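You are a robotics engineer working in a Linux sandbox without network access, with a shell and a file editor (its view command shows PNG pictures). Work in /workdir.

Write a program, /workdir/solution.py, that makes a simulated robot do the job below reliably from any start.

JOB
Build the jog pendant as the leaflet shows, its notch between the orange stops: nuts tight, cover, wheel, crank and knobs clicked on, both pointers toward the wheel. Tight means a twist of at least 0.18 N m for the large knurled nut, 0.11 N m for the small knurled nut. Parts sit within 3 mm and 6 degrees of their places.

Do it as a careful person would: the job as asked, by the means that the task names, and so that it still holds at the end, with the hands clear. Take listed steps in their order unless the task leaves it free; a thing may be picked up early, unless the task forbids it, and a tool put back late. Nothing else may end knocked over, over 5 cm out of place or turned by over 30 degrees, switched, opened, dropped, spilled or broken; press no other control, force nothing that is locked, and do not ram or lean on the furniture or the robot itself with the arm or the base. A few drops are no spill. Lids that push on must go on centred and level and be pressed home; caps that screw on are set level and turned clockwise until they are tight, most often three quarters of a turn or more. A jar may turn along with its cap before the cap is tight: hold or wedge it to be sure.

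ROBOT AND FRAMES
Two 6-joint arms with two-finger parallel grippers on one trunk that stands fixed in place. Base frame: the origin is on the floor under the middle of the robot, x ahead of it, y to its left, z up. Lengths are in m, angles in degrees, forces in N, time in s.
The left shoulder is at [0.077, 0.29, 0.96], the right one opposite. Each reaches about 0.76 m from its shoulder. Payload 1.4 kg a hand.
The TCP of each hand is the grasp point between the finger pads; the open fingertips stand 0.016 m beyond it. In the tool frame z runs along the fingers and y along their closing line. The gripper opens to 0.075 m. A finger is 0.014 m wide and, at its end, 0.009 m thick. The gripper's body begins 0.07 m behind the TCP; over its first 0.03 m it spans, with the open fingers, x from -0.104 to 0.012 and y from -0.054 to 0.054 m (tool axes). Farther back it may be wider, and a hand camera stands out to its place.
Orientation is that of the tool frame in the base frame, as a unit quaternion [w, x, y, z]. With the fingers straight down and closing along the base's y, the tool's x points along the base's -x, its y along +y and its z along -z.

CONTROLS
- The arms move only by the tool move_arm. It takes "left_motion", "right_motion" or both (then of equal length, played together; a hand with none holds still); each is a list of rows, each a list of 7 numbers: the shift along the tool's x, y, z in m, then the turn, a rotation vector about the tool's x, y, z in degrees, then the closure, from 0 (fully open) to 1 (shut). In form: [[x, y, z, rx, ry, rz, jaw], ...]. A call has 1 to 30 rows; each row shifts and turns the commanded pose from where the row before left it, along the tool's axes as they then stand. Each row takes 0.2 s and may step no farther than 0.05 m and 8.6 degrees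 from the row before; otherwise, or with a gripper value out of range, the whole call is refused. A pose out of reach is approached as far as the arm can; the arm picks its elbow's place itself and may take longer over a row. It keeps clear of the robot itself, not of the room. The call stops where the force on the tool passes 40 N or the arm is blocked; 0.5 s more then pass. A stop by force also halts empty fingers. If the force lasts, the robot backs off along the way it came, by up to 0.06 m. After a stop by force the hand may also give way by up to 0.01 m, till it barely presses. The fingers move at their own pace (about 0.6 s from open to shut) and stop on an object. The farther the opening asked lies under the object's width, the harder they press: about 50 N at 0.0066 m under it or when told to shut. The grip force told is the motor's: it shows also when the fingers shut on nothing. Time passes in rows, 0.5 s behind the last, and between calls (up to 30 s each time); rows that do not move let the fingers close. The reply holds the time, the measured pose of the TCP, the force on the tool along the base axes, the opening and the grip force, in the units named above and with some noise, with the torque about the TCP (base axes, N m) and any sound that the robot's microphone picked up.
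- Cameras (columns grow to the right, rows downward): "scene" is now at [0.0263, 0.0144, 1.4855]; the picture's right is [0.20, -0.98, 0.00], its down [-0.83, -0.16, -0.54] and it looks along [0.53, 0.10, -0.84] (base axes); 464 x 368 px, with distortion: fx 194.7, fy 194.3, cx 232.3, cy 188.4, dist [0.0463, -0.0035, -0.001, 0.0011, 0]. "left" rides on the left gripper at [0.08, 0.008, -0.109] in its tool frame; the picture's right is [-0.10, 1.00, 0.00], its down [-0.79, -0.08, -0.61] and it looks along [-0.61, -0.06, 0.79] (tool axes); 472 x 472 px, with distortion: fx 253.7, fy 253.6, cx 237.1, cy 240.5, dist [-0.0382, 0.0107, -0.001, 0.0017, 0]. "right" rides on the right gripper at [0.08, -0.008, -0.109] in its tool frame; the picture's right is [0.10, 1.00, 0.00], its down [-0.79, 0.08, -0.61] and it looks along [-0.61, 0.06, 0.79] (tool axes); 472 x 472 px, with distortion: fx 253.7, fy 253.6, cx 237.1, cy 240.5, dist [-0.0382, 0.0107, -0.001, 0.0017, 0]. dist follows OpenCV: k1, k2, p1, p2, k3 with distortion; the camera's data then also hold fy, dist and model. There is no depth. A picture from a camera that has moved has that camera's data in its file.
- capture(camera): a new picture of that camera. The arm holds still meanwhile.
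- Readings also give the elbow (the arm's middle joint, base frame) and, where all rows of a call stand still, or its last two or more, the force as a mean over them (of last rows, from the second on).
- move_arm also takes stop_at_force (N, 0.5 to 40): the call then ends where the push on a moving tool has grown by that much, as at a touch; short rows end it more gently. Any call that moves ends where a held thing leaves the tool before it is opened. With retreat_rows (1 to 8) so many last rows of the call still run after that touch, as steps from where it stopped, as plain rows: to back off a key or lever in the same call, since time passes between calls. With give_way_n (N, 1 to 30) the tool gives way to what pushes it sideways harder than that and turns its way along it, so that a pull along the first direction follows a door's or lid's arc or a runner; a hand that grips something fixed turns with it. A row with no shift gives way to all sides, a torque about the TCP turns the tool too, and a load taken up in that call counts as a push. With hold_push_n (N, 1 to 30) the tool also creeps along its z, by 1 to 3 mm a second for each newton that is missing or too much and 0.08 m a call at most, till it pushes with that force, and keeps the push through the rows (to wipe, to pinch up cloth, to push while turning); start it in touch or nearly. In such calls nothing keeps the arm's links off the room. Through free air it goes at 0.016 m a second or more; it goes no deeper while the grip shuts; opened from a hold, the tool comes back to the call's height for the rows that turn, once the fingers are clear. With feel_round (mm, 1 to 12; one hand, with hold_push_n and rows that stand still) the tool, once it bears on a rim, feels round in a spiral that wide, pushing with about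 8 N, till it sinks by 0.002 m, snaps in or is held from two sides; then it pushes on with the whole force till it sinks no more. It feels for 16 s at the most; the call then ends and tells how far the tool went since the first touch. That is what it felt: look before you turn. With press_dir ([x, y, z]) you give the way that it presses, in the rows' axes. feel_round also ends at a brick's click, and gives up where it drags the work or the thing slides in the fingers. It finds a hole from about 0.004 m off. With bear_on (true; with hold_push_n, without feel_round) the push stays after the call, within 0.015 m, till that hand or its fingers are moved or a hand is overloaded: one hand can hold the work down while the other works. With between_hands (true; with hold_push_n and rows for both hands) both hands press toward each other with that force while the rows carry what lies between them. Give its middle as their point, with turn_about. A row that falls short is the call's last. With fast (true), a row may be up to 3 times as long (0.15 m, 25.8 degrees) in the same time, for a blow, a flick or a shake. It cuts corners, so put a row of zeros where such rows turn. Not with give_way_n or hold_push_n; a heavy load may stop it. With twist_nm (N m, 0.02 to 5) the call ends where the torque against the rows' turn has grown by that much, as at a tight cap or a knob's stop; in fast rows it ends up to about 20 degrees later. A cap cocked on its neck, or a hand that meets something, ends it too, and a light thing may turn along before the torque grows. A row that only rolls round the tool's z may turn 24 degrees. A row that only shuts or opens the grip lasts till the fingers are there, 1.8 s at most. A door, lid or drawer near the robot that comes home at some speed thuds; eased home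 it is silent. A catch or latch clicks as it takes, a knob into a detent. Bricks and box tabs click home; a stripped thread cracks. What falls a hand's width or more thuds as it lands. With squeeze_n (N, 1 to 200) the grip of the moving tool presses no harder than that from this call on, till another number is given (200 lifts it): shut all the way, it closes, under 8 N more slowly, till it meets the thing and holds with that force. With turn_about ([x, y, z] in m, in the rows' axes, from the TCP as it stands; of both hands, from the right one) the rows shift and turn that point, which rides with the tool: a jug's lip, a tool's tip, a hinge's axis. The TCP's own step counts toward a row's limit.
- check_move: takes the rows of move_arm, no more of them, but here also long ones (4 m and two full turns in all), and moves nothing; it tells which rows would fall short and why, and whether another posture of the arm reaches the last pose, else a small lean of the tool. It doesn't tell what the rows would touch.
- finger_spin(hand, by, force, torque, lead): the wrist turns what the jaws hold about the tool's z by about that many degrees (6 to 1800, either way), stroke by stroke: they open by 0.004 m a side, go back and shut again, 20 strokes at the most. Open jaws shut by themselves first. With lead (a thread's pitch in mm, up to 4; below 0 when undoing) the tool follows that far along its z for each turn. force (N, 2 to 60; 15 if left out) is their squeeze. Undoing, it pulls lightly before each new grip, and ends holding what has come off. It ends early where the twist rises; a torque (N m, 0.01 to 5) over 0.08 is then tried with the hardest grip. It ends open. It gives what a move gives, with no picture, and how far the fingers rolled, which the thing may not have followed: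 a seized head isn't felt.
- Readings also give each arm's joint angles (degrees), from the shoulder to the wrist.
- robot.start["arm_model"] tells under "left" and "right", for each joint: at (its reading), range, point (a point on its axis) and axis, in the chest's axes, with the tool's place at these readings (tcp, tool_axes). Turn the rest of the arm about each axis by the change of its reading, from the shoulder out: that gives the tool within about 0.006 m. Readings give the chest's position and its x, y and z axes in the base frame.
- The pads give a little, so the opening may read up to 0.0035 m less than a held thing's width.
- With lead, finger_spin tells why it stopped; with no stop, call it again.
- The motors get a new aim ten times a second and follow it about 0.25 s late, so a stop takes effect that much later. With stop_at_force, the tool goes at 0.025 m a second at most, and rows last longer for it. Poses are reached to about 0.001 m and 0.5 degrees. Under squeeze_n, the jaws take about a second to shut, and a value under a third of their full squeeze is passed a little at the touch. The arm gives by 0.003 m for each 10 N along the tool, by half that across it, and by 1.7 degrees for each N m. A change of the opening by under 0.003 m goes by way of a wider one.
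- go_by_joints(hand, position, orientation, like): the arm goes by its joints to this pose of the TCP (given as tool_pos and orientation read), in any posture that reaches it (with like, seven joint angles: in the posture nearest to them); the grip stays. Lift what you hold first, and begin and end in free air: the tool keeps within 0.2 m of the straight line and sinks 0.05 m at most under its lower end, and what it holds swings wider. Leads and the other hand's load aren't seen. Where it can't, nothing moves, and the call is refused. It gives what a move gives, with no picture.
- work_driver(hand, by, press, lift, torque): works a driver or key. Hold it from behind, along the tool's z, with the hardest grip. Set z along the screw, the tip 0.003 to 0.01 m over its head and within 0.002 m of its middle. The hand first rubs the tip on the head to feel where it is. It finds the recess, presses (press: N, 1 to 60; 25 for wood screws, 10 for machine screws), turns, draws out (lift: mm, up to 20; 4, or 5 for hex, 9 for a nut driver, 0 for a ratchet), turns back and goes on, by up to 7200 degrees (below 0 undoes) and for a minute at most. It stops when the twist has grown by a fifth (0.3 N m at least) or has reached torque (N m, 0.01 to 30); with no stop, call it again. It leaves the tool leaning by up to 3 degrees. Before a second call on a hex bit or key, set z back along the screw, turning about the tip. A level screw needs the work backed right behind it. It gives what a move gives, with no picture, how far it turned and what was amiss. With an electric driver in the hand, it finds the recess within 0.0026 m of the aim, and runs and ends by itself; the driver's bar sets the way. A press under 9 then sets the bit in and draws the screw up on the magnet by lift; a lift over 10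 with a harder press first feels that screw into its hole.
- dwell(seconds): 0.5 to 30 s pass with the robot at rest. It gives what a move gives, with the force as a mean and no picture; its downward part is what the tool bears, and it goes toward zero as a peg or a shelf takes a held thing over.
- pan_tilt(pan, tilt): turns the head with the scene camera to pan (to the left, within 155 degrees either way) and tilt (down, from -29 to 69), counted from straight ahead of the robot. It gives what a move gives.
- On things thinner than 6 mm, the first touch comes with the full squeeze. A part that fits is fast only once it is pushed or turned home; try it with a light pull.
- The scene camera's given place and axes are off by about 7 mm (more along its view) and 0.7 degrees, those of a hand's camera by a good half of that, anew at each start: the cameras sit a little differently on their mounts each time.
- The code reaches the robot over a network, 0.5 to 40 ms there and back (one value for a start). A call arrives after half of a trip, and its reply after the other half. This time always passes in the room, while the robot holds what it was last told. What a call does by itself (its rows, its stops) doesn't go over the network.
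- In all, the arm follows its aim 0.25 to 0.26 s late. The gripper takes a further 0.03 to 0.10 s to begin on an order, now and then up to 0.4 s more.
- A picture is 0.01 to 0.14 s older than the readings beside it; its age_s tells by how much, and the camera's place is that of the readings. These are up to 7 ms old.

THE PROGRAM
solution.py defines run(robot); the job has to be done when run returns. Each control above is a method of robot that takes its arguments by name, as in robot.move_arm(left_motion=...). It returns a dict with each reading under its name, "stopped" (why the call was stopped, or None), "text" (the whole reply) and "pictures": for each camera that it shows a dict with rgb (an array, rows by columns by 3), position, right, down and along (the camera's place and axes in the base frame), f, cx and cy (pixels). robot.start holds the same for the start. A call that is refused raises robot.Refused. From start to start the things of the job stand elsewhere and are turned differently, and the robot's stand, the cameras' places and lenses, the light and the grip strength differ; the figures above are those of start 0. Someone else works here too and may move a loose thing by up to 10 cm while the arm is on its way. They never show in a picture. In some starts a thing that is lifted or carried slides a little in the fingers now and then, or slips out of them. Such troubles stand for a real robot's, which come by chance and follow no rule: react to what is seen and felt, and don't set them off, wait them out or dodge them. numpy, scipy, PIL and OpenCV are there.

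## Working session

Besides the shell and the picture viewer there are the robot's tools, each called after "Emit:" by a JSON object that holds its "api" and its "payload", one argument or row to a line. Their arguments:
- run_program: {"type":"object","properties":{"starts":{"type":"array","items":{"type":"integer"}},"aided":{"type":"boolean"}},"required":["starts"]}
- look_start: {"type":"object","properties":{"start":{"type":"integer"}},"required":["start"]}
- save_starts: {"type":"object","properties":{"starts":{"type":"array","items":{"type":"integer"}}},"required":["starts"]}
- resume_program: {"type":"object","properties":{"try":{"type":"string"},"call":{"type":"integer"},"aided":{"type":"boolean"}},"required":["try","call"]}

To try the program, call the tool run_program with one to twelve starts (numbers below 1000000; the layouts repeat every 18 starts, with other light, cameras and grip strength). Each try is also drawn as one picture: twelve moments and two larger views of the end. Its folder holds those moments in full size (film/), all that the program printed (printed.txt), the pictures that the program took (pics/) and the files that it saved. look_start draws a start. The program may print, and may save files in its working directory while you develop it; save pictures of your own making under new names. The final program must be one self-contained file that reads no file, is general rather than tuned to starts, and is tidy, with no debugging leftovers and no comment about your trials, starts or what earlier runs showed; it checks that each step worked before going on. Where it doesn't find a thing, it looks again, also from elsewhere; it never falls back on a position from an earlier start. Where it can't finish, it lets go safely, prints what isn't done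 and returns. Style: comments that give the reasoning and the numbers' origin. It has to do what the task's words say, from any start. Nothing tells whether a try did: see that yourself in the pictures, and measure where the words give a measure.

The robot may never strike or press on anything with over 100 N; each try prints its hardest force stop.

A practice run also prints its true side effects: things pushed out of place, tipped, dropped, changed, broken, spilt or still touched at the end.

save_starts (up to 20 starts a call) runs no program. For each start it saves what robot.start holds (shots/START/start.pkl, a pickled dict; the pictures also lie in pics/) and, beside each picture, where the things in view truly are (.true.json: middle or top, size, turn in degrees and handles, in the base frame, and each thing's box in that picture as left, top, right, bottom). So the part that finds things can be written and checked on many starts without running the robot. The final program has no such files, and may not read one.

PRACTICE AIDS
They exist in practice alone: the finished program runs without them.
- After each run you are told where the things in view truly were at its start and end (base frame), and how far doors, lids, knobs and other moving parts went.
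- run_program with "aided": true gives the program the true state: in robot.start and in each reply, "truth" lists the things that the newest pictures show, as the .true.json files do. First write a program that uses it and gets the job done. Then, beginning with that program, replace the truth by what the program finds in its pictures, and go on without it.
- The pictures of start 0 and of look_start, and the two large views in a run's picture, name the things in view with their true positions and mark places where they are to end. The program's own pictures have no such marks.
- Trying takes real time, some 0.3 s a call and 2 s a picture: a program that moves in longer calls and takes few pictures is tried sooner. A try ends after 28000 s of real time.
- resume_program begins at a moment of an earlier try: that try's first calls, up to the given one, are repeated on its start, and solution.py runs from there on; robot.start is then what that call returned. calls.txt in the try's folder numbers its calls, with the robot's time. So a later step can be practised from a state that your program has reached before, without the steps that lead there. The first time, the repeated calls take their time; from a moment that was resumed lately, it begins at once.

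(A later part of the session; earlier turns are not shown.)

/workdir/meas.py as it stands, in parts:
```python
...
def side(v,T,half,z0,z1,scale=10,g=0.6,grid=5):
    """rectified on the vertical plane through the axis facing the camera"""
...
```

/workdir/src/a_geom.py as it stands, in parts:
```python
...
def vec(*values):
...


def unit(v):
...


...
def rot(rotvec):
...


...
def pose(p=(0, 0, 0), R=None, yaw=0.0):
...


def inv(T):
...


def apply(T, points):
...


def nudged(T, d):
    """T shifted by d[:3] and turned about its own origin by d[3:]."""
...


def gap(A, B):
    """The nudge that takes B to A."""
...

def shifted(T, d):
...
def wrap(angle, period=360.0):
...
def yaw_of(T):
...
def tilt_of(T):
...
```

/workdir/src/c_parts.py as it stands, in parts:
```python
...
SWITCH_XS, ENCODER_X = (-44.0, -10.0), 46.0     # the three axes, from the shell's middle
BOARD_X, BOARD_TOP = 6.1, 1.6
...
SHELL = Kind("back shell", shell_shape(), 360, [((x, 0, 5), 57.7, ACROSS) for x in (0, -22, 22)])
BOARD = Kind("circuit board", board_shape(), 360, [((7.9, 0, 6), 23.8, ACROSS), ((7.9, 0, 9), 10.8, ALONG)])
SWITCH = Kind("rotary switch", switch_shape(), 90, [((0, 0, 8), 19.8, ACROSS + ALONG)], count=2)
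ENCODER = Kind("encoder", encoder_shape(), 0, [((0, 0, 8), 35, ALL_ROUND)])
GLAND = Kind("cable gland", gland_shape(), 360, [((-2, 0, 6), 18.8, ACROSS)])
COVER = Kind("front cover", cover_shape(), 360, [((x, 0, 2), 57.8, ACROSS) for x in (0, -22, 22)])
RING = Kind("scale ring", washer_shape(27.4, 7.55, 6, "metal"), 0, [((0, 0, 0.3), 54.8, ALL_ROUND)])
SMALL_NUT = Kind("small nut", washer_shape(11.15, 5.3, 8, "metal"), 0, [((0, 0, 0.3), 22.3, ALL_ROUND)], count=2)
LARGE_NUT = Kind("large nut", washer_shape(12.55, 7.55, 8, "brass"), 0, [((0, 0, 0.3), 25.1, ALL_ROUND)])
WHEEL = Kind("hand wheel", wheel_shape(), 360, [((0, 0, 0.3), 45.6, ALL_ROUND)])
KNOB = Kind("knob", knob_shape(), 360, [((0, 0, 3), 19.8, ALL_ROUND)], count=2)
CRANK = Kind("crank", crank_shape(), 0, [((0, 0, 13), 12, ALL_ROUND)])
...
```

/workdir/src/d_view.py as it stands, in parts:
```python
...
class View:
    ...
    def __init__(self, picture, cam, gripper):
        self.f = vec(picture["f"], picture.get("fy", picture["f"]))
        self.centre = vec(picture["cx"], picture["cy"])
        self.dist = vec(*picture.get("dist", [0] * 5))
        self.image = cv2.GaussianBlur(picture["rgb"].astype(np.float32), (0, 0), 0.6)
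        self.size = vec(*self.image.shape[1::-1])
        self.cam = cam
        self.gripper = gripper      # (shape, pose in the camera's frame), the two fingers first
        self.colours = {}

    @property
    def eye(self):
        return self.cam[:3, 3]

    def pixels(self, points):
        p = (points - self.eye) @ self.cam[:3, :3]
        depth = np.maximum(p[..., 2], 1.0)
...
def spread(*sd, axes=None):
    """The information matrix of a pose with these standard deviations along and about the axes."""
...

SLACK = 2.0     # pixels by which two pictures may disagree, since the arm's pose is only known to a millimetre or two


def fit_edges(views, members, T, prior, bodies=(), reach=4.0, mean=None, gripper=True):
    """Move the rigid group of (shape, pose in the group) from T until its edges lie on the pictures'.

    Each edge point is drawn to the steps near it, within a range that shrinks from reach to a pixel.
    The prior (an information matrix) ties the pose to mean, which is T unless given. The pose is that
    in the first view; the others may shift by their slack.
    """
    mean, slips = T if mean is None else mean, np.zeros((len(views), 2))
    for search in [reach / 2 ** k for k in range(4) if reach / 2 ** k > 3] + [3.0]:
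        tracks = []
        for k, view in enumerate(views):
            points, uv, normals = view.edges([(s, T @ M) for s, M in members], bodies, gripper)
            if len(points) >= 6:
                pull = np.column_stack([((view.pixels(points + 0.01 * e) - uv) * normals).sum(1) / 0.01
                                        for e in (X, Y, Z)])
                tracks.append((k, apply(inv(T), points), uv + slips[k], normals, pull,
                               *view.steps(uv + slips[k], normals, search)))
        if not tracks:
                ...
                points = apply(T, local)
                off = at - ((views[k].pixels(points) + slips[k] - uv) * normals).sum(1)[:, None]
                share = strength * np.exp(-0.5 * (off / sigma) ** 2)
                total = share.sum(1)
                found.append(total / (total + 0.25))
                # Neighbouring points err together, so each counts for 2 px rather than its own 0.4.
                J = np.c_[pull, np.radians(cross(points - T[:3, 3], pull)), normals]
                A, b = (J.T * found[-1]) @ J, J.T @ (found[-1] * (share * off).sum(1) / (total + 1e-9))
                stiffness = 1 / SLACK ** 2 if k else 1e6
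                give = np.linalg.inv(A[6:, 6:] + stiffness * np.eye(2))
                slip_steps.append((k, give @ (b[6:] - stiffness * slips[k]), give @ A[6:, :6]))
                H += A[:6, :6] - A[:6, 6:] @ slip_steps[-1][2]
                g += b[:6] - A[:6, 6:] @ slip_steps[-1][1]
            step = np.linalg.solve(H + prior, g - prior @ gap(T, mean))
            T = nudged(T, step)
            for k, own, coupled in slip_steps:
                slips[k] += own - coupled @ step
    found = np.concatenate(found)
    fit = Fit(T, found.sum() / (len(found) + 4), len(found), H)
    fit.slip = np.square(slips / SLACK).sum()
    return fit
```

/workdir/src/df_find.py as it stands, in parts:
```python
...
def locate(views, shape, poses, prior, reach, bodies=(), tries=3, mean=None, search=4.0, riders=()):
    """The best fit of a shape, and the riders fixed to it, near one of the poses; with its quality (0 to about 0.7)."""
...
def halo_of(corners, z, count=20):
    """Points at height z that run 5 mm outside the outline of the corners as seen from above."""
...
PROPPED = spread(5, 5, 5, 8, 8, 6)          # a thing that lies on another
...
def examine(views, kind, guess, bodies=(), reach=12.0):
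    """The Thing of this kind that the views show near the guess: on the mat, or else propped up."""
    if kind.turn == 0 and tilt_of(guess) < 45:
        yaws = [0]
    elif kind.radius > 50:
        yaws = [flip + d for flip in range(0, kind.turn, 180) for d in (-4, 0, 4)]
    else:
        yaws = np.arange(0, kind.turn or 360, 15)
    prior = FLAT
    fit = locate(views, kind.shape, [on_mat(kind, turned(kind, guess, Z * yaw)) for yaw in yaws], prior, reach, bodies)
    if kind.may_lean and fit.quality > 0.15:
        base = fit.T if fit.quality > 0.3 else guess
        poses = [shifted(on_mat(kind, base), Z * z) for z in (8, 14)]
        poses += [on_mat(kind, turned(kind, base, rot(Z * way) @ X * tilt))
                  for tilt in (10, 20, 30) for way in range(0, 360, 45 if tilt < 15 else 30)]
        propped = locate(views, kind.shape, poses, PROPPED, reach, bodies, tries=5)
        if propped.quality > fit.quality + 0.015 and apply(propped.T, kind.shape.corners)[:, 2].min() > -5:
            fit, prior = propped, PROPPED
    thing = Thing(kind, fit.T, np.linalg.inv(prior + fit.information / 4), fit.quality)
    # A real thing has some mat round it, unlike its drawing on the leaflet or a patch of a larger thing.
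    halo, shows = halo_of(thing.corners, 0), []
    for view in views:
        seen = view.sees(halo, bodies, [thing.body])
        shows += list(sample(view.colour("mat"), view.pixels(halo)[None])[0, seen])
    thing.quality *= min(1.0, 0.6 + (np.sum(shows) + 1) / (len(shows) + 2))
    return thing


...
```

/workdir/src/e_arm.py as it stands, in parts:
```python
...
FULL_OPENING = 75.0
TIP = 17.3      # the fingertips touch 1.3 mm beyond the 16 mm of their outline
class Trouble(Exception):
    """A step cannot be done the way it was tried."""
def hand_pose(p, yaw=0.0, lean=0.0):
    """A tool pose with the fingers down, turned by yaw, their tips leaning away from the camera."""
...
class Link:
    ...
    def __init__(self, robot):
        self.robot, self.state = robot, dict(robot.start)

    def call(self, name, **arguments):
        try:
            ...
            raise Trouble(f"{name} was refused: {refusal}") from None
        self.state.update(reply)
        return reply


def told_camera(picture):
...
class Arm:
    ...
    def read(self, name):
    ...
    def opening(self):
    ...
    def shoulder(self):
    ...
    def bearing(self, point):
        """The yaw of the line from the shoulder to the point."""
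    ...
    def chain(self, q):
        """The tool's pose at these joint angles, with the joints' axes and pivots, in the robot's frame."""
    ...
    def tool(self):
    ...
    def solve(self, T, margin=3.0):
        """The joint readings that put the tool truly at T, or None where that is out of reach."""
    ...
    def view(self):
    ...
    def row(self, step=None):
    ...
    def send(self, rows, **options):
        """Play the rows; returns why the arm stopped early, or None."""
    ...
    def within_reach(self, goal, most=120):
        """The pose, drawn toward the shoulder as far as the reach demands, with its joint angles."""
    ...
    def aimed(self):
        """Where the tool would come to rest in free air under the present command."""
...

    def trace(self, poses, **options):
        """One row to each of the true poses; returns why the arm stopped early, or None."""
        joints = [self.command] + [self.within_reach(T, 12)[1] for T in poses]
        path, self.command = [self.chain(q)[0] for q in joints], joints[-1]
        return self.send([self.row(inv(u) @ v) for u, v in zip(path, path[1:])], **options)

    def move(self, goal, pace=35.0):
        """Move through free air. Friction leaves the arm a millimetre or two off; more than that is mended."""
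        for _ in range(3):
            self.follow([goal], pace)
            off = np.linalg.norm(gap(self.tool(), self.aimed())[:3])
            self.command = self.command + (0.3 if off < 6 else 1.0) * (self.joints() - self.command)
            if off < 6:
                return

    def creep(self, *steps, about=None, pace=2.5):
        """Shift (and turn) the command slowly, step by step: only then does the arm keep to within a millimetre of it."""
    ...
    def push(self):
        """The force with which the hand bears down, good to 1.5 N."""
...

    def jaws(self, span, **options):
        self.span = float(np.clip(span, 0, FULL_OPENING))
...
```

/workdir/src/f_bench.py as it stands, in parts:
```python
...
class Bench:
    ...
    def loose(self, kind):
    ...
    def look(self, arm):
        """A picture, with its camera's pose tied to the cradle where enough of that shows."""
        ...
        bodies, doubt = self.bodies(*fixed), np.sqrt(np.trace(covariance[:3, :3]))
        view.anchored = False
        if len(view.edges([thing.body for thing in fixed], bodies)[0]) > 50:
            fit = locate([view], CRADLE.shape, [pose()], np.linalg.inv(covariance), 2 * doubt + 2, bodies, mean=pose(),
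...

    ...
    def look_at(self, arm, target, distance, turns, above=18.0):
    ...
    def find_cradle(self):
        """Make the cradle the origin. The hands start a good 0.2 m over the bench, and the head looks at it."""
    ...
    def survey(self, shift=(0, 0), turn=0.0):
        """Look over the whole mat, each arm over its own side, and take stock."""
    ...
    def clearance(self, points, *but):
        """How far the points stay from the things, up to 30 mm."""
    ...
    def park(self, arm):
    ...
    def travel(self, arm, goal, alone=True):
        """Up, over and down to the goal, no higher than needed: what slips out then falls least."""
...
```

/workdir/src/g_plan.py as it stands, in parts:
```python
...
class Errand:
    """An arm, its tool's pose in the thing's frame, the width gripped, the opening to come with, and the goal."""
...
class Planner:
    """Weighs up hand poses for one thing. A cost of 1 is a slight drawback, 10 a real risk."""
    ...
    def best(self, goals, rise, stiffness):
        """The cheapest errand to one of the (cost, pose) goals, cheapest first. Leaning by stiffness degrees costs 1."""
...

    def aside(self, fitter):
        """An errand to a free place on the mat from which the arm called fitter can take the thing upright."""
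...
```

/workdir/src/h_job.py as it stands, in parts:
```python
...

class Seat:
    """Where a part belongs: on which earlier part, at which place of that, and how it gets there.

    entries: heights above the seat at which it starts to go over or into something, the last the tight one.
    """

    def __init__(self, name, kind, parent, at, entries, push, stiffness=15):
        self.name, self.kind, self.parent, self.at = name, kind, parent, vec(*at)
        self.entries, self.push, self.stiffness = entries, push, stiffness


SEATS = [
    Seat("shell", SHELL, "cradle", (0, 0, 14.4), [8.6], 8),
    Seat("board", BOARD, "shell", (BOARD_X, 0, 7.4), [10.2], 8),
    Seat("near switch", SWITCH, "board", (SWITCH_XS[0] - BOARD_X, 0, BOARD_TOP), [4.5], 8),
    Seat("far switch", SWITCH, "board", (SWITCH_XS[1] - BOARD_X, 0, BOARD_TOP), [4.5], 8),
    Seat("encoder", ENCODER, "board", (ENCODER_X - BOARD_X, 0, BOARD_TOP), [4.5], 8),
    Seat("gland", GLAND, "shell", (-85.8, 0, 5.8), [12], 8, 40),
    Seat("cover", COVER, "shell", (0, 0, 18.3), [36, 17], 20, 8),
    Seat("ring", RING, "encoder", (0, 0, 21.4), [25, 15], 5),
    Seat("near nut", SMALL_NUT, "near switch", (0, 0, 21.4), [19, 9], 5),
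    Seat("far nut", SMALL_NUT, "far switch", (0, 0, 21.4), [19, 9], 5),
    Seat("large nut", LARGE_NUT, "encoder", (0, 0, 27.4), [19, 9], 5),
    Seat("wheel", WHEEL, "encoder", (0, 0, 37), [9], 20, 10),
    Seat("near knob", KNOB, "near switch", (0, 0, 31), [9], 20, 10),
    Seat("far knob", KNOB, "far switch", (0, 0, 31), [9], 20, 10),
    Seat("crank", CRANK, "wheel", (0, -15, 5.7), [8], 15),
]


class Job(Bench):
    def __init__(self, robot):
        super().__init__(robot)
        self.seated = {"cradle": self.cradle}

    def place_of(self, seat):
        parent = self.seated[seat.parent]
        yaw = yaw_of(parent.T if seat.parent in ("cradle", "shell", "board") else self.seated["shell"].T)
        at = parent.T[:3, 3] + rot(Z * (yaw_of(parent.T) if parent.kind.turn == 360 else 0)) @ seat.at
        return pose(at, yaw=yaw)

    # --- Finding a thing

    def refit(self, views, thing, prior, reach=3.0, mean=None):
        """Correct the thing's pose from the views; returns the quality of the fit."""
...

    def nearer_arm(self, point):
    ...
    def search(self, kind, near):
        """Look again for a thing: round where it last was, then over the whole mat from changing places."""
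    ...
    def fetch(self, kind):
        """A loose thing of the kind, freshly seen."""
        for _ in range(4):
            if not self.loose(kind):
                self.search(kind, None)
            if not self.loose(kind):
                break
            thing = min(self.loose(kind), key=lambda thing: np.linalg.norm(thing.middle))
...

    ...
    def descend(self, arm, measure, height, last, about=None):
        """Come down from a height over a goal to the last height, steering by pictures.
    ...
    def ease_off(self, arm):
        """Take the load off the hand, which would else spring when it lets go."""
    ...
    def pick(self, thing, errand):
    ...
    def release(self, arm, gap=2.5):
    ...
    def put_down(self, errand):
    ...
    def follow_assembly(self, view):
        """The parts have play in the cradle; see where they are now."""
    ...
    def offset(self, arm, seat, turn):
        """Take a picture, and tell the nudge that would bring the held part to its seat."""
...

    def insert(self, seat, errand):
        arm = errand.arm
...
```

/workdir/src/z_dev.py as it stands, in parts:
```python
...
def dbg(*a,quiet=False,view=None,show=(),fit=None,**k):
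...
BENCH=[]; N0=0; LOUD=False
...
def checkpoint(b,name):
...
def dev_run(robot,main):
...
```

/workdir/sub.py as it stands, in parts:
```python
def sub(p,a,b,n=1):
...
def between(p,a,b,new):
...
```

```bash
cd /workdir && python3 - <<'E'
from sub import *
sub('e_arm.py','''        self.robot, self.state = robot, dict(robot.start)
''','''        self.robot, self.state = robot, dict(robot.start)
        self.sounds = []
''')
sub('e_arm.py','''        self.state.update(reply)
''','''        self.state.update(reply)
        if reply.get("heard"):
            self.sounds.append(str(reply["heard"]))
''')
between('e_arm.py','    def trace(','    def move(','''    def trace(self, poses, **options):
        """Rows through the true poses without easing; returns why the arm stopped early, or None."""
        rows = []
        for goal in poses:
            target = self.within_reach(goal, 12)[1]
            a, b = self.chain(self.command)[0], self.chain(target)[0]
            step = gap(b, a)
            count = int(np.linalg.norm(step[3:]) / (25 if options.get("fast") else 8.55)) + 1
            path = [nudged(a, step * k / count) for k in range(count + 1)]
            rows += [self.row(inv(u) @ v) for u, v in zip(path, path[1:])]
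            self.command = target
        return self.send(rows, **options)

''')
sub('e_arm.py','''    def jaws(self, span''','''    def twist(self):
        """The torque with which the wrist turns clockwise; friction alone accounts for up to 0.1 N m."""
        return self.read("wrist_torque")[2]

    def grips(self):
        return self.span == 0 and self.opening() > 2

    def jaws(self, span''')
# per-view slack
sub('d_view.py','''        self.colours = {}
''','''        self.colours = {}
        self.anchored = False       # whether cam comes from the cradle in this very picture

    @property
    def slack(self):
        """Pixels by which it may disagree with another: the arm's readings are only good to a millimetre or two."""
        return 0.3 if self.anchored else 2.0
''')
between('d_view.py','SLACK = 2.0','def fit_edges','')
sub('d_view.py',"    mean, slips = T if mean is None else mean, np.zeros((len(views), 2))\n","    mean, slips = T if mean is None else mean, np.zeros((len(views), 2))\n    slacks = np.array([max(view.slack, views[0].slack) for view in views])\n")
sub('d_view.py',"1 / SLACK ** 2 if k","1 / slacks[k] ** 2 if k")
sub('d_view.py',"np.square(slips / SLACK).sum()","np.square(slips / np.maximum(slacks, 2)[:, None]).sum()")
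sub('f_bench.py',"        view.anchored = False\n","")
# planner: split places / held
between('g_plan.py','    def aside(',None,'''    def onward(self, arm, goals):
        """The cheapest errand to one of the goals for the arm that already holds the thing."""
        grasp, width, errands = inv(arm.hold), arm.opening() + 1, []
        for cost, goal in goals:
            effort = self.effort(arm, goal @ grasp, width, (4,), 30)
            if effort:
                errands.append(Errand(cost + effort[0], arm, grasp, width, effort[1], goal))
            if len(errands) > 20:
                break
        return min(errands, key=lambda errand: errand.cost, default=None)

    def free_places(self, fitter):
        """Places on the mat from which the arm called fitter can take the thing upright, as (cost, pose), best first."""
        kind, spots, goals = self.thing.kind, self.bench.mat, []
        on_mat_map = cKDTree(spots)
        far = np.linalg.norm(spots - fitter.shoulder[:2], axis=1)
        costs = np.maximum(0, np.maximum(far - 490, 290 - far)) / 15 + np.linalg.norm(spots - self.thing.T[:2, 3], axis=1) / 200
        others = cKDTree(np.vstack([apply(other.T, other.kind.skin)[:, :2]
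                                    for other in self.bench.things if other is not self.thing]))
        inside = np.array([self.bench.clearance(np.array([[*spot, z] for z in (2, 8)]), self.thing) < 1 for spot in spots])
        for yaw in range(0, 360, 15 if kind.radius > 50 else 30):
            corners = apply(pose(yaw=yaw), kind.shape.corners)
            outline = spots[:, None] + np.vstack([halo_of(corners, 0, 30)[:, :2] * share for share in (1, 0.5)])
            free = (others.query(outline)[0].min(axis=1) > (6 if kind.radius > 50 else 14)) & ~inside
            free &= (on_mat_map.query(outline)[0].max(axis=1) < 11) & (costs < 6)
            for k in sorted(np.flatnonzero(free), key=costs.__getitem__)[:12]:
                twist = max(0, abs(wrap(yaw - fitter.bearing(np.r_[spots[k], 0]))) - 95) / 5 + abs(wrap(yaw)) / 180
                goals.append((costs[k] + twist * (kind.turn == 360), pose(np.r_[spots[k], 0], yaw=yaw)))
        return sorted(goals, key=lambda goal: goal[0])

    def aside(self, fitter):
        return self.best(self.free_places(fitter), 30, 20)
''')
between('h_job.py','class Seat:','    # --- Finding a thing','''class Seat:
    """Where a part belongs: on which earlier part, at which place of that, and how it gets there.

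    entries: heights above the seat at which it starts to go over or into something, the last the tight one.
    stiffness: the lean of the hand that counts as a slight drawback.
    clicks: whether it has to be pressed home.
    thread: for a nut, how far it goes down from there by turning, and the twist it needs.
    """

    def __init__(self, name, kind, parent, at, entries, stiffness=15, clicks=False, thread=None):
        self.name, self.kind, self.parent, self.at = name, kind, parent, vec(*at)
        self.entries, self.stiffness, self.clicks, self.thread = entries, stiffness, clicks, thread


SEATS = [
    Seat("shell", SHELL, "cradle", (0, 0, 14.4), [8.6]),
    Seat("board", BOARD, "shell", (BOARD_X, 0, 7.4), [10.2]),
    Seat("near switch", SWITCH, "board", (SWITCH_XS[0] - BOARD_X, 0, BOARD_TOP), [4.5]),
    Seat("far switch", SWITCH, "board", (SWITCH_XS[1] - BOARD_X, 0, BOARD_TOP), [4.5]),
    Seat("encoder", ENCODER, "board", (ENCODER_X - BOARD_X, 0, BOARD_TOP), [4.5]),
    Seat("gland", GLAND, "shell", (-85.8, 0, 5.8), [12], 40),
    Seat("cover", COVER, "shell", (0, 0, 18.3), [36, 17], 8, clicks=True),
    Seat("ring", RING, "encoder", (0, 0, 21.4), [25, 15]),
    Seat("near nut", SMALL_NUT, "near switch", (0, 0, 29.5), [10.5], thread=(7.6, 0.11)),
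    Seat("far nut", SMALL_NUT, "far switch", (0, 0, 29.5), [10.5], thread=(7.6, 0.11)),
    Seat("large nut", LARGE_NUT, "encoder", (0, 0, 35.5), [10.5], thread=(8.1, 0.18)),
    Seat("wheel", WHEEL, "encoder", (0, 0, 37), [9], 10, clicks=True),
    Seat("near knob", KNOB, "near switch", (0, 0, 31), [9], 10, clicks=True),
    Seat("far knob", KNOB, "far switch", (0, 0, 31), [9], 10, clicks=True),
    Seat("crank", CRANK, "wheel", (0, -15, 5.7), [8], clicks=True),
]


class Job(Bench):
    def __init__(self, robot):
        super().__init__(robot)
        self.seated = {"cradle": self.cradle}
        self.last_seen = {}     # for each kind, where one was lost sight of

    def place_of(self, seat):
        parent = self.seated[seat.parent]
        yaw = yaw_of(self.seated.get("shell", parent).T if parent.kind is not BOARD else parent.T)
        return pose(parent.T[:3, 3] + rot(Z * (yaw_of(parent.T) if parent.kind.turn == 360 else 0)) @ seat.at, yaw=yaw)

''')
between('h_job.py','    def insert(',None,'''    def sight_of(self, arm):
        """The direction in which the camera sees the held part."""
        return unit(arm.held.middle - apply(arm.tool(), arm.mount[:3, 3]))

    def is_home(self, arm, miss):
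        """Whether the held part is in its seat. Of a small one a picture tells the direction well, the distance badly."""
        if arm.held.kind.radius > 40:
            return miss[2] > -1.5 and np.linalg.norm(miss[:2]) < 2
        sight = self.sight_of(arm)
        along = miss[:3] @ sight
        return along < 3.2 and np.linalg.norm(miss[:3] - along * sight) < 1.7

    def press_home(self, arm, seat, measure):
        """The part stands on something with 3 N. Coax it into its seat; returns whether it went, and the miss."""
        heard, miss = self.heard, measure()
        dbg("standing", seat.name, miss, arm.push())
        if np.linalg.norm(miss[:2]) > 3.5:
            return False, miss
        # On a chamfer, a harder push that leans toward the seat slides it in. A part that is nearer to the
        # camera than it seems would look just the same, so the push leans that way as well.
        pressed = np.r_[6 * unit(miss[:2] + 0.6 * unit(self.sight_of(arm)[:2])), -14]
        arm.creep(pressed)
        miss = measure()
        dbg("shoved", seat.name, miss, arm.push())
        while seat.clicks and len(self.link.sounds) == heard and arm.push() < 32 and pressed[2] > -75 \\
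                and miss[2] > 2.5 - seat.entries[-1]:
            step = np.r_[-0.5 * pressed[:2], -10]
            arm.creep(step)
            pressed, miss = pressed + step, measure()
            dbg("pressed", seat.name, miss, arm.push())
        arm.creep(-pressed, pace=5)
        miss = measure()
        dbg("eased", seat.name, miss, arm.push())
        return len(self.link.sounds) > heard if seat.clicks else self.is_home(arm, miss), miss

    def insert(self, seat, errand):
        """Take the held part to its seat and put it in, lifting it and aiming anew as long as it stands on the rim."""
        arm, turn = errand.arm, yaw_of(inv(self.place_of(seat)) @ errand.goal)
        entries, height = list(seat.entries), seat.entries[0] + 12

        def measure():
            return self.offset(arm, seat, turn)

        self.travel(arm, shifted(errand.goal, Z * height) @ inv(arm.hold))
        for _ in range(9):
            entry, floor = entries[0], entries[1] + 3 if entries[1:] else -7
            miss = self.descend(arm, measure, height, entry + 3, arm.hold)
            self.heard = len(self.link.sounds)
            arm.creep(-Z * (7 - miss[2]), pace=1)
            arm.creep(-Z * (entry - 4 - floor))
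            if entries[1:]:
                miss = measure()
                dbg("passing", seat.name, miss, arm.push())
                if -miss[2] < entry - 3:
                    entries, height = entries[1:], floor
                    continue
            else:
                home, miss = self.press_home(arm, seat, measure)
                if home:
                    return turn
            if abs(miss[2] + entry) < 3.5 and arm.held.kind.radius < 40:
                # It stands on the rim, which tells its distance from the camera.
                sight = self.sight_of(arm)
                arm.hold = shifted(arm.hold, 0.7 * (miss[2] + entry) / sight[2] * sight @ arm.tool()[:3, :3])
            height = entry + 8
            arm.creep(Z * (height - floor))
        raise Trouble(f"the {seat.name} does not go into its place")

    def two_views(self, arm, target):
        """A picture from where the hand is, and one from well round to the side."""
        first = self.look(arm)
        turn = wrap(yaw_of(arm.tool() @ pose(yaw=180)) - arm.bearing(target))
        return [first] + self.look_at(arm, target, 185, [turn - 70 if turn > 0 else turn + 70], above=12)

    def measure_seated(self, views, thing, place):
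        """The thing's pose as the views show it near its place, as a miss, and how well they show it."""
        self.follow_assembly(views[-1])
        thing.T = place
        quality = self.refit(views[::-1], thing, spread(2, 2, 3, 4, 4, 4), 4)
        dbg("seated", thing.kind.name, quality, gap(thing.T, place), thing.T[:3, 3], [v.anchored for v in views], view=views[-1])
        return gap(thing.T, place), quality

    def confirm(self, seat, arm, turn):
        """Let go, and see from two sides whether the part sits in its place."""
        thing = self.release(arm)
        arm.creep(Z * 15)
        views = self.two_views(arm, thing.middle)
        place = self.place_of(seat) @ pose(yaw=turn)
        miss, quality = self.measure_seated(views, thing, place)
        level = np.linalg.norm(miss[3:5]) < (12 if seat.thread else 5) and abs(miss[5]) < 5
        if not seat.clicks and not (quality > 0.25 and level and np.linalg.norm(miss[:2]) < 2 and miss[2] < 1.8):
            raise Trouble(f"the {seat.name} does not sit in its place")
        thing.T = pose(place[:3, 3] + 0.7 * miss[:3] * (1, 1, 0), yaw=yaw_of(thing.T))
        thing.fixed, self.seated[seat.name] = True, thing

    def mount(self, seat):
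        for _ in range(4):
            thing = self.fetch(seat.kind)
            planner, place = Planner(self, thing), self.place_of(seat)
            goals = [(0, place @ pose(yaw=yaw)) for yaw in range(0, 360, seat.kind.turn or 15)]
            errand = planner.best(goals, seat.entries[0] + 12, seat.stiffness)
            if errand is None or errand.cost > 8:
                detour = planner.aside(self.nearer_arm(place[:3, 3]))
                if detour and (errand is None or detour.cost + 3 < errand.cost):
                    dbg("relay", thing.kind.name, detour.arm.side, detour.cost, detour.goal[:3, 3], yaw_of(detour.goal))
                    self.pick(thing, detour)
                    self.put_down(detour)
                    continue
            if errand is None:
                break
            dbg("errand", seat.name, errand.arm.side, errand.cost, "yaw", yaw_of(thing.T @ errand.grasp @ pose(yaw=180)), "lean", 180 - tilt_of(errand.grasp), "open", errand.opening)
            self.pick(thing, errand)
            self.confirm(seat, errand.arm, self.insert(seat, errand))
            return
        raise Trouble(f"no arm can take the {seat.kind.name} to its place")

    # --- The nuts

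    STROKE = 55.0       # each way; over more, the arm's errors would drag the pendant about

    def wrench(self, axis):
        """The arm, and the middle yaw of its strokes, that best turn a nut on this axis."""
        options = []
        for arm, middle in itertools.product(self.arms, (0, -15, 15, -30, 30)):
            joints = [arm.solve(hand_pose(axis + Z * TIP, middle + self.STROKE * k / 2)) for k in range(-2, 3)]
            if all(q is not None for q in joints):
                options.append((abs(middle) / 15 + max(0, 45 - min(q[2] for q in joints)) / 5, arm.side, arm, middle))
        if not options:
            raise Trouble("no arm can turn the nut")
        return min(options, key=lambda option: option[:2])[2:]

    def tighten(self, seat):
        """Run the nut down its thread by strokes of the wrist, and pull it tight."""
        nut, (travel, need) = self.seated[seat.name], seat.thread
        arm, middle = self.wrench(self.place_of(seat)[:3, 3])
        first, span, squeeze = middle + self.STROKE, 2 * nut.kind.radius + 10, 15

        def grip(yaw, sink=0.0):
            # The tips keep 3.5 mm above the face that the nut comes down on; it sinks between them.
            return hand_pose(self.place_of(seat)[:3, 3] + Z * (TIP + 3.5 - travel - sink), yaw)

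        def measure():
            self.follow_assembly(self.look(arm))
            return gap(grip(first), arm.tool())

        arm.jaws(span, squeeze_n=200)
        self.travel(arm, shifted(grip(first), Z * 27))
        self.descend(arm, measure, 27, 17)
        arm.creep(-Z * 17)
        nut.fixed = False       # it moves now, and must not mislead the look at the assembly
        for stroke in range(50):
            miss = measure()
            arm.jaws(0, squeeze_n=squeeze)
            if abs(arm.opening() - (span - 10)) > 3:
                raise Trouble(f"the fingers did not get the {seat.name}")
            # A push of 2 N keeps the pendant down in its cradle.
            yaws = np.linspace(first, middle - self.STROKE, 14) if squeeze == 15 else first - np.arange(0, 15, 2)
            stopped = arm.trace([grip(yaw, 4) for yaw in yaws], twist_nm=0.13 if squeeze == 15 else 0.6)
            twist, yaw = arm.twist(), yaw_of(arm.aimed() @ pose(yaw=180))
            dbg("stroke", stroke, squeeze, miss[:3], "twist", twist, first - yaw, vec(*arm.read("contact_force")), arm.opening(), stopped and stopped[:60])
            arm.trace([grip(yaw)])
            arm.jaws(span, squeeze_n=200)
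            if squeeze > 15 and twist > need + 0.12:
                break
            # The pads slip at about 0.011 N m for each newton of squeeze, which keeps the thread from harm.
            snug = stopped or twist > 0.15
            squeeze = min(max(squeeze + 6, need / 0.011 + 12), 50) if snug else 15
            arm.trace([grip(back) for back in np.linspace(yaw, first, int((first - yaw) / 16) + 2)[1:]], fast=True)
        else:
            raise Trouble(f"the {seat.name} does not get tight")
        arm.creep(Z * 22)
        place = shifted(self.place_of(seat), -Z * travel)
        miss, quality = self.measure_seated(self.two_views(arm, place[:3, 3]), nut, place)
        nut.T, nut.fixed = place, True

    # --- The whole

    def let_go(self):
        """After a mishap: set down what a hand still holds, and note what it has lost."""
        for arm in self.arms:
            thing = arm.held
            if thing and arm.grips():
                self.ease_off(arm)
                arm.creep(Z * 25)
                planner = Planner(self, thing)
                errand = planner.onward(arm, planner.free_places(self.arms[0])) or planner.onward(arm, planner.free_places(arm))
                if errand:
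                    self.put_down(errand)
                    continue
            if thing:
                thing.T, arm.held = arm.tool() @ arm.hold, None
                self.things.remove(thing)
                self.last_seen[thing.kind] = thing.middle
            arm.jaws(max(arm.span, min(arm.opening() + 8, FULL_OPENING)), squeeze_n=200)

    def attempt(self, step, *arguments):
        """Do the step, starting it afresh after each mishap."""
        for left in range(5, -1, -1):
            try:
                return step(*arguments)
            except Trouble as trouble:
                dbg("TROUBLE", trouble)
                if not left:
                    raise
                self.let_go()

    def build(self):
        self.find_cradle()
        self.survey()
        for seat in SEATS:
            self.attempt(self.mount, seat)
            if seat.thread:
                self.attempt(self.tighten, seat)
            checkpoint(self, seat.name)
''')
sub('h_job.py','''            if not self.loose(kind):
                self.search(kind, None)
            if not self.loose(kind):
                break''','''            if not self.loose(kind) or kind in self.last_seen:
                self.search(kind, self.last_seen.pop(kind, None))
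            if not self.loose(kind):
                break''')
sub('h_job.py',"        self.last_seen = {}","        self.heard = 0\n        self.last_seen = {}")
# examine: also try the guess as it is
sub('df_find.py','''    if kind.may_lean and fit.quality > 0.15:''','''    if tilt_of(guess) > 3 or guess[2, 3] > 3.5:
        kept = locate(views, kind.shape, [guess], PROPPED, reach, bodies)
        if kept.quality > fit.quality + 0.015:
            fit, prior = kept, PROPPED
    if kind.may_lean and fit.quality > 0.15:''')
E
cat > t_job.py <<'E'
def main(robot):
    b=Job(robot); BENCH[:]=[b]
    b.build()
    for arm in b.arms: b.park(arm)
def run(robot): dev_run(robot,main)
E
./build.sh t_job.py
```

```text
(no output)
```

Emit:
{"api": "run_program", "payload": {
  "starts": [5,13,16,3,1]
}}

```text
start 5: the program ran to its end; ended at 1758 s after 1331 calls; force stops 0; side effects: jog scale is still touched; picture: runs/022_start5/film.png
truly, at the start (base frame, m): back shell middle [0.39, 0.247, 0.749], turned -100.0 degrees; circuit board middle [0.395, 0.4, 0.762], turned -133.0 degrees; round encoder middle [0.526, 0.483, 0.763], turned -7.0 degrees; rotary switch middle [0.524, 0.233, 0.76], turned 132.0 degrees; cable gland middle [0.547, 0.351, 0.747], turned -97.0 degrees; scale ring middle [0.563, -0.16, 0.743], turned -112.0 degrees; front cover middle [0.402, 0.019, 0.746], turned -88.0 degrees; large knurled nut middle [0.407, -0.092, 0.744], turned 103.0 degrees; hand wheel middle [0.48, -0.075, 0.747], turned 59.0 degrees; crank handle middle [0.528, 0.12, 0.753], turned 140.0 degrees; small knurled nut middle [0.405, -0.193, 0.744], turned -79.0 degrees; small knurled nut middle [0.481, -0.217, 0.744], turned 121.0 degrees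; selector knob middle [0.513, 0.038, 0.748], turned -102.0 degrees; selector knob middle [0.576, 0.048, 0.748], turned -90.0 degrees; handwheel pendant middle [0.41, -0.618, 1.022], turned -94.0 degrees; assembly cradle middle [0.4, 0.13, 0.752], turned -90.0 degrees
truly, at the end (base frame, m): back shell middle [0.4, 0.13, 0.763], turned -90.0 degrees; circuit board middle [0.406, 0.13, 0.77], turned -90.0 degrees; round encoder middle [0.441, 0.131, 0.79], turned 137.0 degrees; rotary switch middle [0.389, 0.13, 0.783], turned 0.0 degrees; rotary switch middle [0.356, 0.13, 0.783], turned 90.0 degrees; cable gland middle [0.311, 0.13, 0.765], turned -90.0 degrees; scale ring middle [0.441, 0.132, 0.809], turned -141.0 degrees; front cover middle [0.396, 0.121, 0.796], turned -80.0 degrees; large knurled nut middle [0.407, -0.092, 0.744], turned 103.0 degrees; hand wheel middle [0.48, -0.075, 0.747], turned 59.0 degrees; small knurled nut middle [0.405, -0.193, 0.744], turned -79.0 degrees; small knurled nut middle [0.481, -0.217, 0.744], turned 121.0 degrees; selector knob middle [0.513, 0.038, 0.748], turned -102.0 degrees; selector knob middle [0.576, 0.048, 0.748], turned -90.0 degrees; assembly cradle middle [0.4, 0.13, 0.752], turned -90.0 degrees; board rest middle [0.354, 0.348, 0.748], turned -82.0 degrees
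<run_path>.Trouble: the ring does not go into its place
real 1838 cpu 231

start 13: the program ran to its end; ended at 1070 s after 820 calls; force stops 0; side effects: jog scale is still touched; picture: runs/022_start13/film.png
truly, at the start (base frame, m): back shell middle [0.404, 0.132, 0.749], turned -88.0 degrees; circuit board middle [0.346, 0.212, 0.763], turned -96.0 degrees; round encoder middle [0.454, 0.346, 0.763], turned 45.0 degrees; rotary switch middle [0.327, 0.306, 0.76], turned -71.0 degrees; rotary switch middle [0.525, 0.102, 0.76], turned -176.0 degrees; cable gland middle [0.467, 0.221, 0.747], turned 0.0 degrees; scale ring middle [0.537, -0.252, 0.743], turned 91.0 degrees; front cover middle [0.405, -0.097, 0.746], turned -86.0 degrees; large knurled nut middle [0.41, -0.164, 0.744], turned -94.0 degrees; hand wheel middle [0.472, -0.173, 0.747], turned -79.0 degrees; crank handle middle [0.39, -0.206, 0.753], turned 53.0 degrees; small knurled nut middle [0.38, -0.279, 0.744], turned -67.0 degrees; small knurled nut middle [0.439, -0.249, 0.744], turned -55.0 degrees; selector knob middle [0.542, 0.018, 0.748], turned -114.0 degrees; selector knob middle [0.567, -0.079, 0.748], turned -68.0 degrees; ring peg middle [0.335, -0.175, 0.748], turned -90.0 degrees
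truly, at the end (base frame, m): back shell middle [0.4, 0.029, 0.763], turned -90.0 degrees; circuit board middle [0.406, 0.029, 0.77], turned -90.0 degrees; round encoder middle [0.447, 0.029, 0.786], turned 24.0 degrees; rotary switch middle [0.358, 0.034, 0.788], turned -47.0 degrees; cable gland middle [0.311, 0.03, 0.765], turned -90.0 degrees; scale ring middle [0.448, 0.028, 0.817], turned 16.0 degrees; front cover middle [0.402, 0.02, 0.796], turned -79.0 degrees; large knurled nut middle [0.41, -0.164, 0.744], turned -94.0 degrees; hand wheel middle [0.472, -0.173, 0.747], turned -79.0 degrees; small knurled nut middle [0.38, -0.279, 0.744], turned -67.0 degrees; small knurled nut middle [0.439, -0.249, 0.744], turned -55.0 degrees; selector knob middle [0.542, 0.018, 0.748], turned -114.0 degrees; selector knob middle [0.567, -0.079, 0.748], turned -68.0 degrees; assembly cradle middle [0.4, 0.03, 0.752], turned -90.0 degrees; board rest middle [0.375, 0.24, 0.748], turned -90.0 degrees; crank block middle [0.33, -0.26, 0.747], turned -90.0 degrees
<run_path>.Trouble: the ring does not go into its place
real 1161 cpu 166

start 16: the program ran to its end; ended at 1944 s after 1240 calls; force stops 0; side effects: none; picture: runs/022_start16/film.png
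truly, at the start (base frame, m): back shell middle [0.407, 0.293, 0.749], turned -73.0 degrees; circuit board middle [0.392, 0.407, 0.763], turned 38.0 degrees; round encoder middle [0.547, 0.366, 0.763], turned -139.0 degrees; rotary switch middle [0.546, 0.508, 0.76], turned -21.0 degrees; cable gland middle [0.327, 0.4, 0.747], turned -143.0 degrees; scale ring middle [0.37, -0.175, 0.743], turned 32.0 degrees; front cover middle [0.417, 0.051, 0.746], turned -85.0 degrees; large knurled nut middle [0.442, -0.03, 0.744], turned -84.0 degrees; hand wheel middle [0.515, -0.034, 0.747], turned -85.0 degrees; crank handle middle [0.609, -0.092, 0.753], turned 75.0 degrees; small knurled nut middle [0.467, -0.145, 0.744], turned -74.0 degrees; small knurled nut middle [0.459, -0.082, 0.744], turned 120.0 degrees; selector knob middle [0.561, 0.044, 0.748], turned -111.0 degrees; step knob middle [0.402, -0.559, 1.001], turned to -0.0 degrees (shut 0.0, open -90.0); axis knob middle [0.431, -0.556, 1.03], turned to -0.0 degrees (shut 0.0, open -135.0); handwheel pendant middle [0.46, -0.568, 1.022], turned -94.0 degrees
truly, at the end (base frame, m): back shell middle [0.45, 0.18, 0.763], turned -90.0 degrees; circuit board middle [0.457, 0.181, 0.77], turned -89.0 degrees; round encoder middle [0.497, 0.182, 0.786], turned -121.0 degrees; rotary switch middle [0.441, 0.18, 0.783], turned -89.0 degrees; rotary switch middle [0.406, 0.18, 0.783], turned -89.0 degrees; scale ring middle [0.37, -0.175, 0.743], turned 32.0 degrees; front cover middle [0.417, 0.051, 0.746], turned -85.0 degrees; large knurled nut middle [0.442, -0.03, 0.744], turned -84.0 degrees; hand wheel middle [0.515, -0.034, 0.747], turned -85.0 degrees; crank handle middle [0.609, -0.092, 0.753],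 turned 75.0 degrees; small knurled nut middle [0.467, -0.145, 0.744], turned -74.0 degrees; small knurled nut middle [0.459, -0.082, 0.744], turned 120.0 degrees; selector knob middle [0.562, 0.099, 0.748], turned -24.0 degrees; selector knob middle [0.561, 0.044, 0.748], turned -111.0 degrees; crank block middle [0.38, -0.11, 0.747], turned -90.0 degrees; ring peg middle [0.385, -0.025, 0.748], turned -90.0 degrees
truly, parts that move: step knob turns from 0 (shut) to -90 (open) degrees: -0 at the start, -0 to -0 on the way, -0 at the end; axis knob turns from 0 (shut) to -135 (open) degrees: -0 at the start, -0 to -0 on the way, -0 at the end
<run_path>.Trouble: the cable gland was not found
real 1583 cpu 298

start 3: the program ran to its end; ended at 1296 s after 923 calls; force stops 0; side effects: none; picture: runs/022_start3/film.png
truly, at the start (base frame, m): back shell middle [0.511, 0.278, 0.749], turned -91.0 degrees; circuit board middle [0.446, 0.39, 0.765], turned -117.0 degrees; round encoder middle [0.667, 0.41, 0.763], turned -123.0 degrees; rotary switch middle [0.442, 0.53, 0.76], turned 92.0 degrees; rotary switch middle [0.584, 0.444, 0.76], turned -179.0 degrees; cable gland middle [0.583, 0.156, 0.747], turned -3.0 degrees; scale ring middle [0.354, -0.17, 0.743], turned 130.0 degrees; front cover middle [0.415, 0.084, 0.746], turned -90.0 degrees; large knurled nut middle [0.461, -0.061, 0.744], turned -79.0 degrees; hand wheel middle [0.533, -0.012, 0.747], turned -117.0 degrees; small knurled nut middle [0.428, -0.111, 0.744], turned -84.0 degrees; small knurled nut middle [0.532, -0.107, 0.744], turned 138.0 degrees; selector knob middle [0.536, 0.084, 0.748], turned -82.0 degrees; selector knob middle [0.577, 0.045, 0.748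], turned -94.0 degrees; step knob middle [0.402, -0.559, 1.001], turned to -0.0 degrees (shut 0.0, open -90.0); axis knob middle [0.431, -0.556, 1.03], turned to -0.0 degrees (shut 0.0, open -135.0)
truly, at the end (base frame, m): back shell middle [0.45, 0.18, 0.763], turned -90.0 degrees; round encoder middle [0.495, 0.179, 0.786], turned -151.0 degrees; rotary switch middle [0.44, 0.18, 0.783], turned 179.0 degrees; rotary switch middle [0.406, 0.18, 0.783], turned 179.0 degrees; cable gland middle [0.361, 0.18, 0.765], turned -90.0 degrees; scale ring middle [0.495, 0.178, 0.788], turned 108.0 degrees; front cover middle [0.45, 0.18, 0.779], turned -91.0 degrees; large knurled nut middle [0.461, -0.061, 0.744], turned -79.0 degrees; hand wheel middle [0.533, -0.012, 0.747], turned -117.0 degrees; crank handle middle [0.354, 0.029, 0.753], turned 39.0 degrees; small knurled nut middle [0.428, -0.111, 0.744], turned -84.0 degrees; small knurled nut middle [0.532, -0.107, 0.744], turned 138.0 degrees; selector knob middle [0.536, 0.084, 0.748], turned -82.0 degrees; selector knob middle [0.577, 0.045, 0.748], turned -94.0 degrees; assembly cradle middle [0.45, 0.18, 0.752], turned -90.0 degrees; ring peg middle [0.385, -0.025, 0.748], turned -90.0 degrees
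truly, parts that move: step knob turns from 0 (shut) to -90 (open) degrees: -0 at the start, -0 to -0 on the way, -0 at the end; axis knob turns from 0 (shut) to -135 (open) degrees: -0 at the start, -0 to -0 on the way, -0 at the end
<run_path>.Trouble: the ring does not sit in its place
real 1281 cpu 194

start 1: the program ran to its end; ended at 1024 s after 758 calls; force stops 6, the hardest at 45 N; side effects: none; picture: runs/022_start1/film.png
truly, at the start (base frame, m): back shell middle [0.447, 0.16, 0.749], turned -92.0 degrees; circuit board middle [0.407, 0.379, 0.749], turned -96.0 degrees; round encoder middle [0.577, 0.355, 0.763], turned 45.0 degrees; rotary switch middle [0.516, 0.251, 0.76], turned -25.0 degrees; rotary switch middle [0.615, 0.25, 0.76], turned 113.0 degrees; cable gland middle [0.586, 0.181, 0.747], turned 9.0 degrees; scale ring middle [0.377, -0.298, 0.75], turned -162.0 degrees; front cover middle [0.419, -0.071, 0.746], turned -89.0 degrees; large knurled nut middle [0.534, -0.072, 0.744], turned 126.0 degrees; hand wheel middle [0.544, -0.162, 0.747], turned -93.0 degrees; crank handle middle [0.438, -0.229, 0.753], turned -153.0 degrees; small knurled nut middle [0.48, -0.251, 0.744], turned -54.0 degrees; small knurled nut middle [0.437, -0.143, 0.744], turned 173.0 degrees; selector knob middle [0.595, -0.041, 0.748], turned -173.0 degrees; selector knob middle [0.485, -0.147, 0.748], turned 54.0 degrees; assembly cradle middle [0.45, 0.03, 0.752], turned -90.0 degrees
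truly, at the end (base frame, m): back shell middle [0.45, 0.03, 0.763], turned -90.0 degrees; circuit board middle [0.456, 0.03, 0.77], turned -90.0 degrees; round encoder middle [0.496, 0.029, 0.786], turned 15.0 degrees; rotary switch middle [0.406, 0.03, 0.783], turned 0.0 degrees; rotary switch middle [0.44, 0.029, 0.783], turned 90.0 degrees; cable gland middle [0.361, 0.03, 0.765], turned -90.0 degrees; scale ring middle [0.377, -0.298, 0.75], turned -162.0 degrees; front cover middle [0.45, 0.03, 0.779], turned -90.0 degrees; large knurled nut middle [0.534, -0.072, 0.744], turned 126.0 degrees; hand wheel middle [0.544, -0.162, 0.747], turned -93.0 degrees; crank handle middle [0.438, -0.229, 0.753], turned -153.0 degrees; small knurled nut middle [0.48, -0.251, 0.744], turned -54.0 degrees; small knurled nut middle [0.437, -0.143, 0.744], turned 173.0 degrees; selector knob middle [0.595, -0.041, 0.748], turned -173.0 degrees; selector knob middle [0.485, -0.147, 0.748], turned 54.0 degrees; crank block middle [0.375, -0.254, 0.747], turned -80.0 degrees
<run_path>.Trouble: the right arm was stopped: stopped in row 4 (right hand): the force on the tool passed its limit at 41 N (the readings are from after the stop); the commanded pose is now the measu
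real 1017 cpu 170
```

```bash
cd /workdir && cat > ev <<'E'
#!/bin/bash
# ev run [from to] : key events
d=$(ls -d /workdir/runs/$1 | tail -1)
awk -v a=${2:-0} -v b=${3:-99999} '($1+0>=a && $1+0<=b)' $d/log.txt | grep -E "${P:-errand|relay|TROUBLE|>>|seated|found|gone|flip}" | grep -v "stops so far: [0-9]*, the hardest at [0-9]* N$" | sed 's/   */ /g; s/^ //; s/-0\.0\([] ]\)/0\1/g; s/\([ []\)0\.0\([] ]\)/\10\2/g; s/>> move_arm //; s/\[True, True\]//; s/; the commanded pose.*//; s/(the readings are.*//; s/\.00 / /g; s/ [0-9]*s / /' | cut -c1-${W:-120}
E
chmod +x ev; echo 5; P="TROUBLE|>>|seated" ./ev 022_start5 | head -24; echo 13;  P="TROUBLE|>>|seated" ./ev 022_start13 | head -22
```

```text
5
113 seated back shell 0.66 [-0.2 0 0.1 0.7 0.1 0.1] [-0.2 0 14.5]  #51
159 seated circuit board 0.67 [0.7 -0.1 -0.4 0.4 -0.3 -0.1] [6.4 -0.3 21.4]  #71
208 seated rotary switch 0.62 [-0.5 -0.2 0.3 0 0.5 0] [-44.2 -0.7 23.7]  #92
255 seated rotary switch 0.61 [-0.2 0.1 -0.1 0.9 1.3 0.4] [-9.8 -0.4 23.3]  #112
291 TROUBLE the left arm cannot reach [49. -0. 67.]
339 stopped in row 6 (left hand): the held thing left the tool
339 TROUBLE the left arm was stopped: stopped in row 6 (left hand): the held thing left the tool
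365 TROUBLE the left arm cannot reach [ 85. 360. 49.]
370 the left forearm leant on something, up to 6 N
432 seated encoder 0.66 [0.2 -0.7 0.7 1.0 0.7 1.9] [46.5 -1.5 24.1]  #183
595 TROUBLE the gland does not go into its place
665 seated cable gland 0.59 [1.3 -0.5 -1.4 0.4 -3.3 0.3] [-84.6 -0.3 18.8]  #283
721 heard: snap
733 seated front cover 0.57 [0 -0.2 0.8 -1.1 0.3 -0.2] [-0.3 -0.7 33.5]  #311
789 seated scale ring 0.67 [-1.0 2.2 -0.4 0.5 -0.2 0] [45.1 1.6 44.3] [True, False] #333
789 TROUBLE the ring does not sit in its place
851 seated scale ring 0.63 [0 -0.1 0.2 0.4 0 -6.7] [46.1 -0.7 44.9]  #359
851 TROUBLE the ring does not sit in its place
875 heard: pop
876 TROUBLE the fingers did not get the scale ring properly
1032 TROUBLE the ring does not go into its place
1177 TROUBLE the ring does not go into its place
1331 TROUBLE the ring does not go into its place
13
123 seated back shell 0.64 [0.4 0.1 0.2 0.9 0 0.1] [0.4 0.1 14.6]  #55
172 seated circuit board 0.65 [0.5 -0.4 -0.3 -0.1 -0.1 -0.3] [6.9 -0.5 21.5]  #76
231 seated rotary switch 0.58 [-0.4 -0.1 0.5 0 1.5 -0.9] [-43.6 -0.5 23.9]  #100
276 seated rotary switch 0.60 [-0.3 0.4 -0.3 1.3 1.3 -1.3] [-9.3 -0.1 23.1]  #119
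322 seated encoder 0.62 [0.5 0.6 1.5 0.2 -0.2 0.1] [47.3 0 24.9]  #137
454 seated cable gland 0.54 [1.1 -0.1 -1.1 0 -3.5 0.1] [-84.3 0.3 19.1]  #196
504 heard: snap
514 seated front cover 0.65 [0 0.1 0.9 1.0 -0.1 0] [0 -0.5 33.6]  #221
577 seated scale ring 0.64 [-0.3 0.5 0.5 0.2 0 7.4] [46.5 0.1 45.3]  #247
577 TROUBLE the ring does not sit in its place
602 heard: pop
603 TROUBLE the fingers did not get the scale ring properly
627 TROUBLE the fingers did not get the scale ring properly
649 TROUBLE the fingers did not get the scale ring properly
675 TROUBLE the fingers did not get the scale ring properly
820 TROUBLE the ring does not go into its place
```

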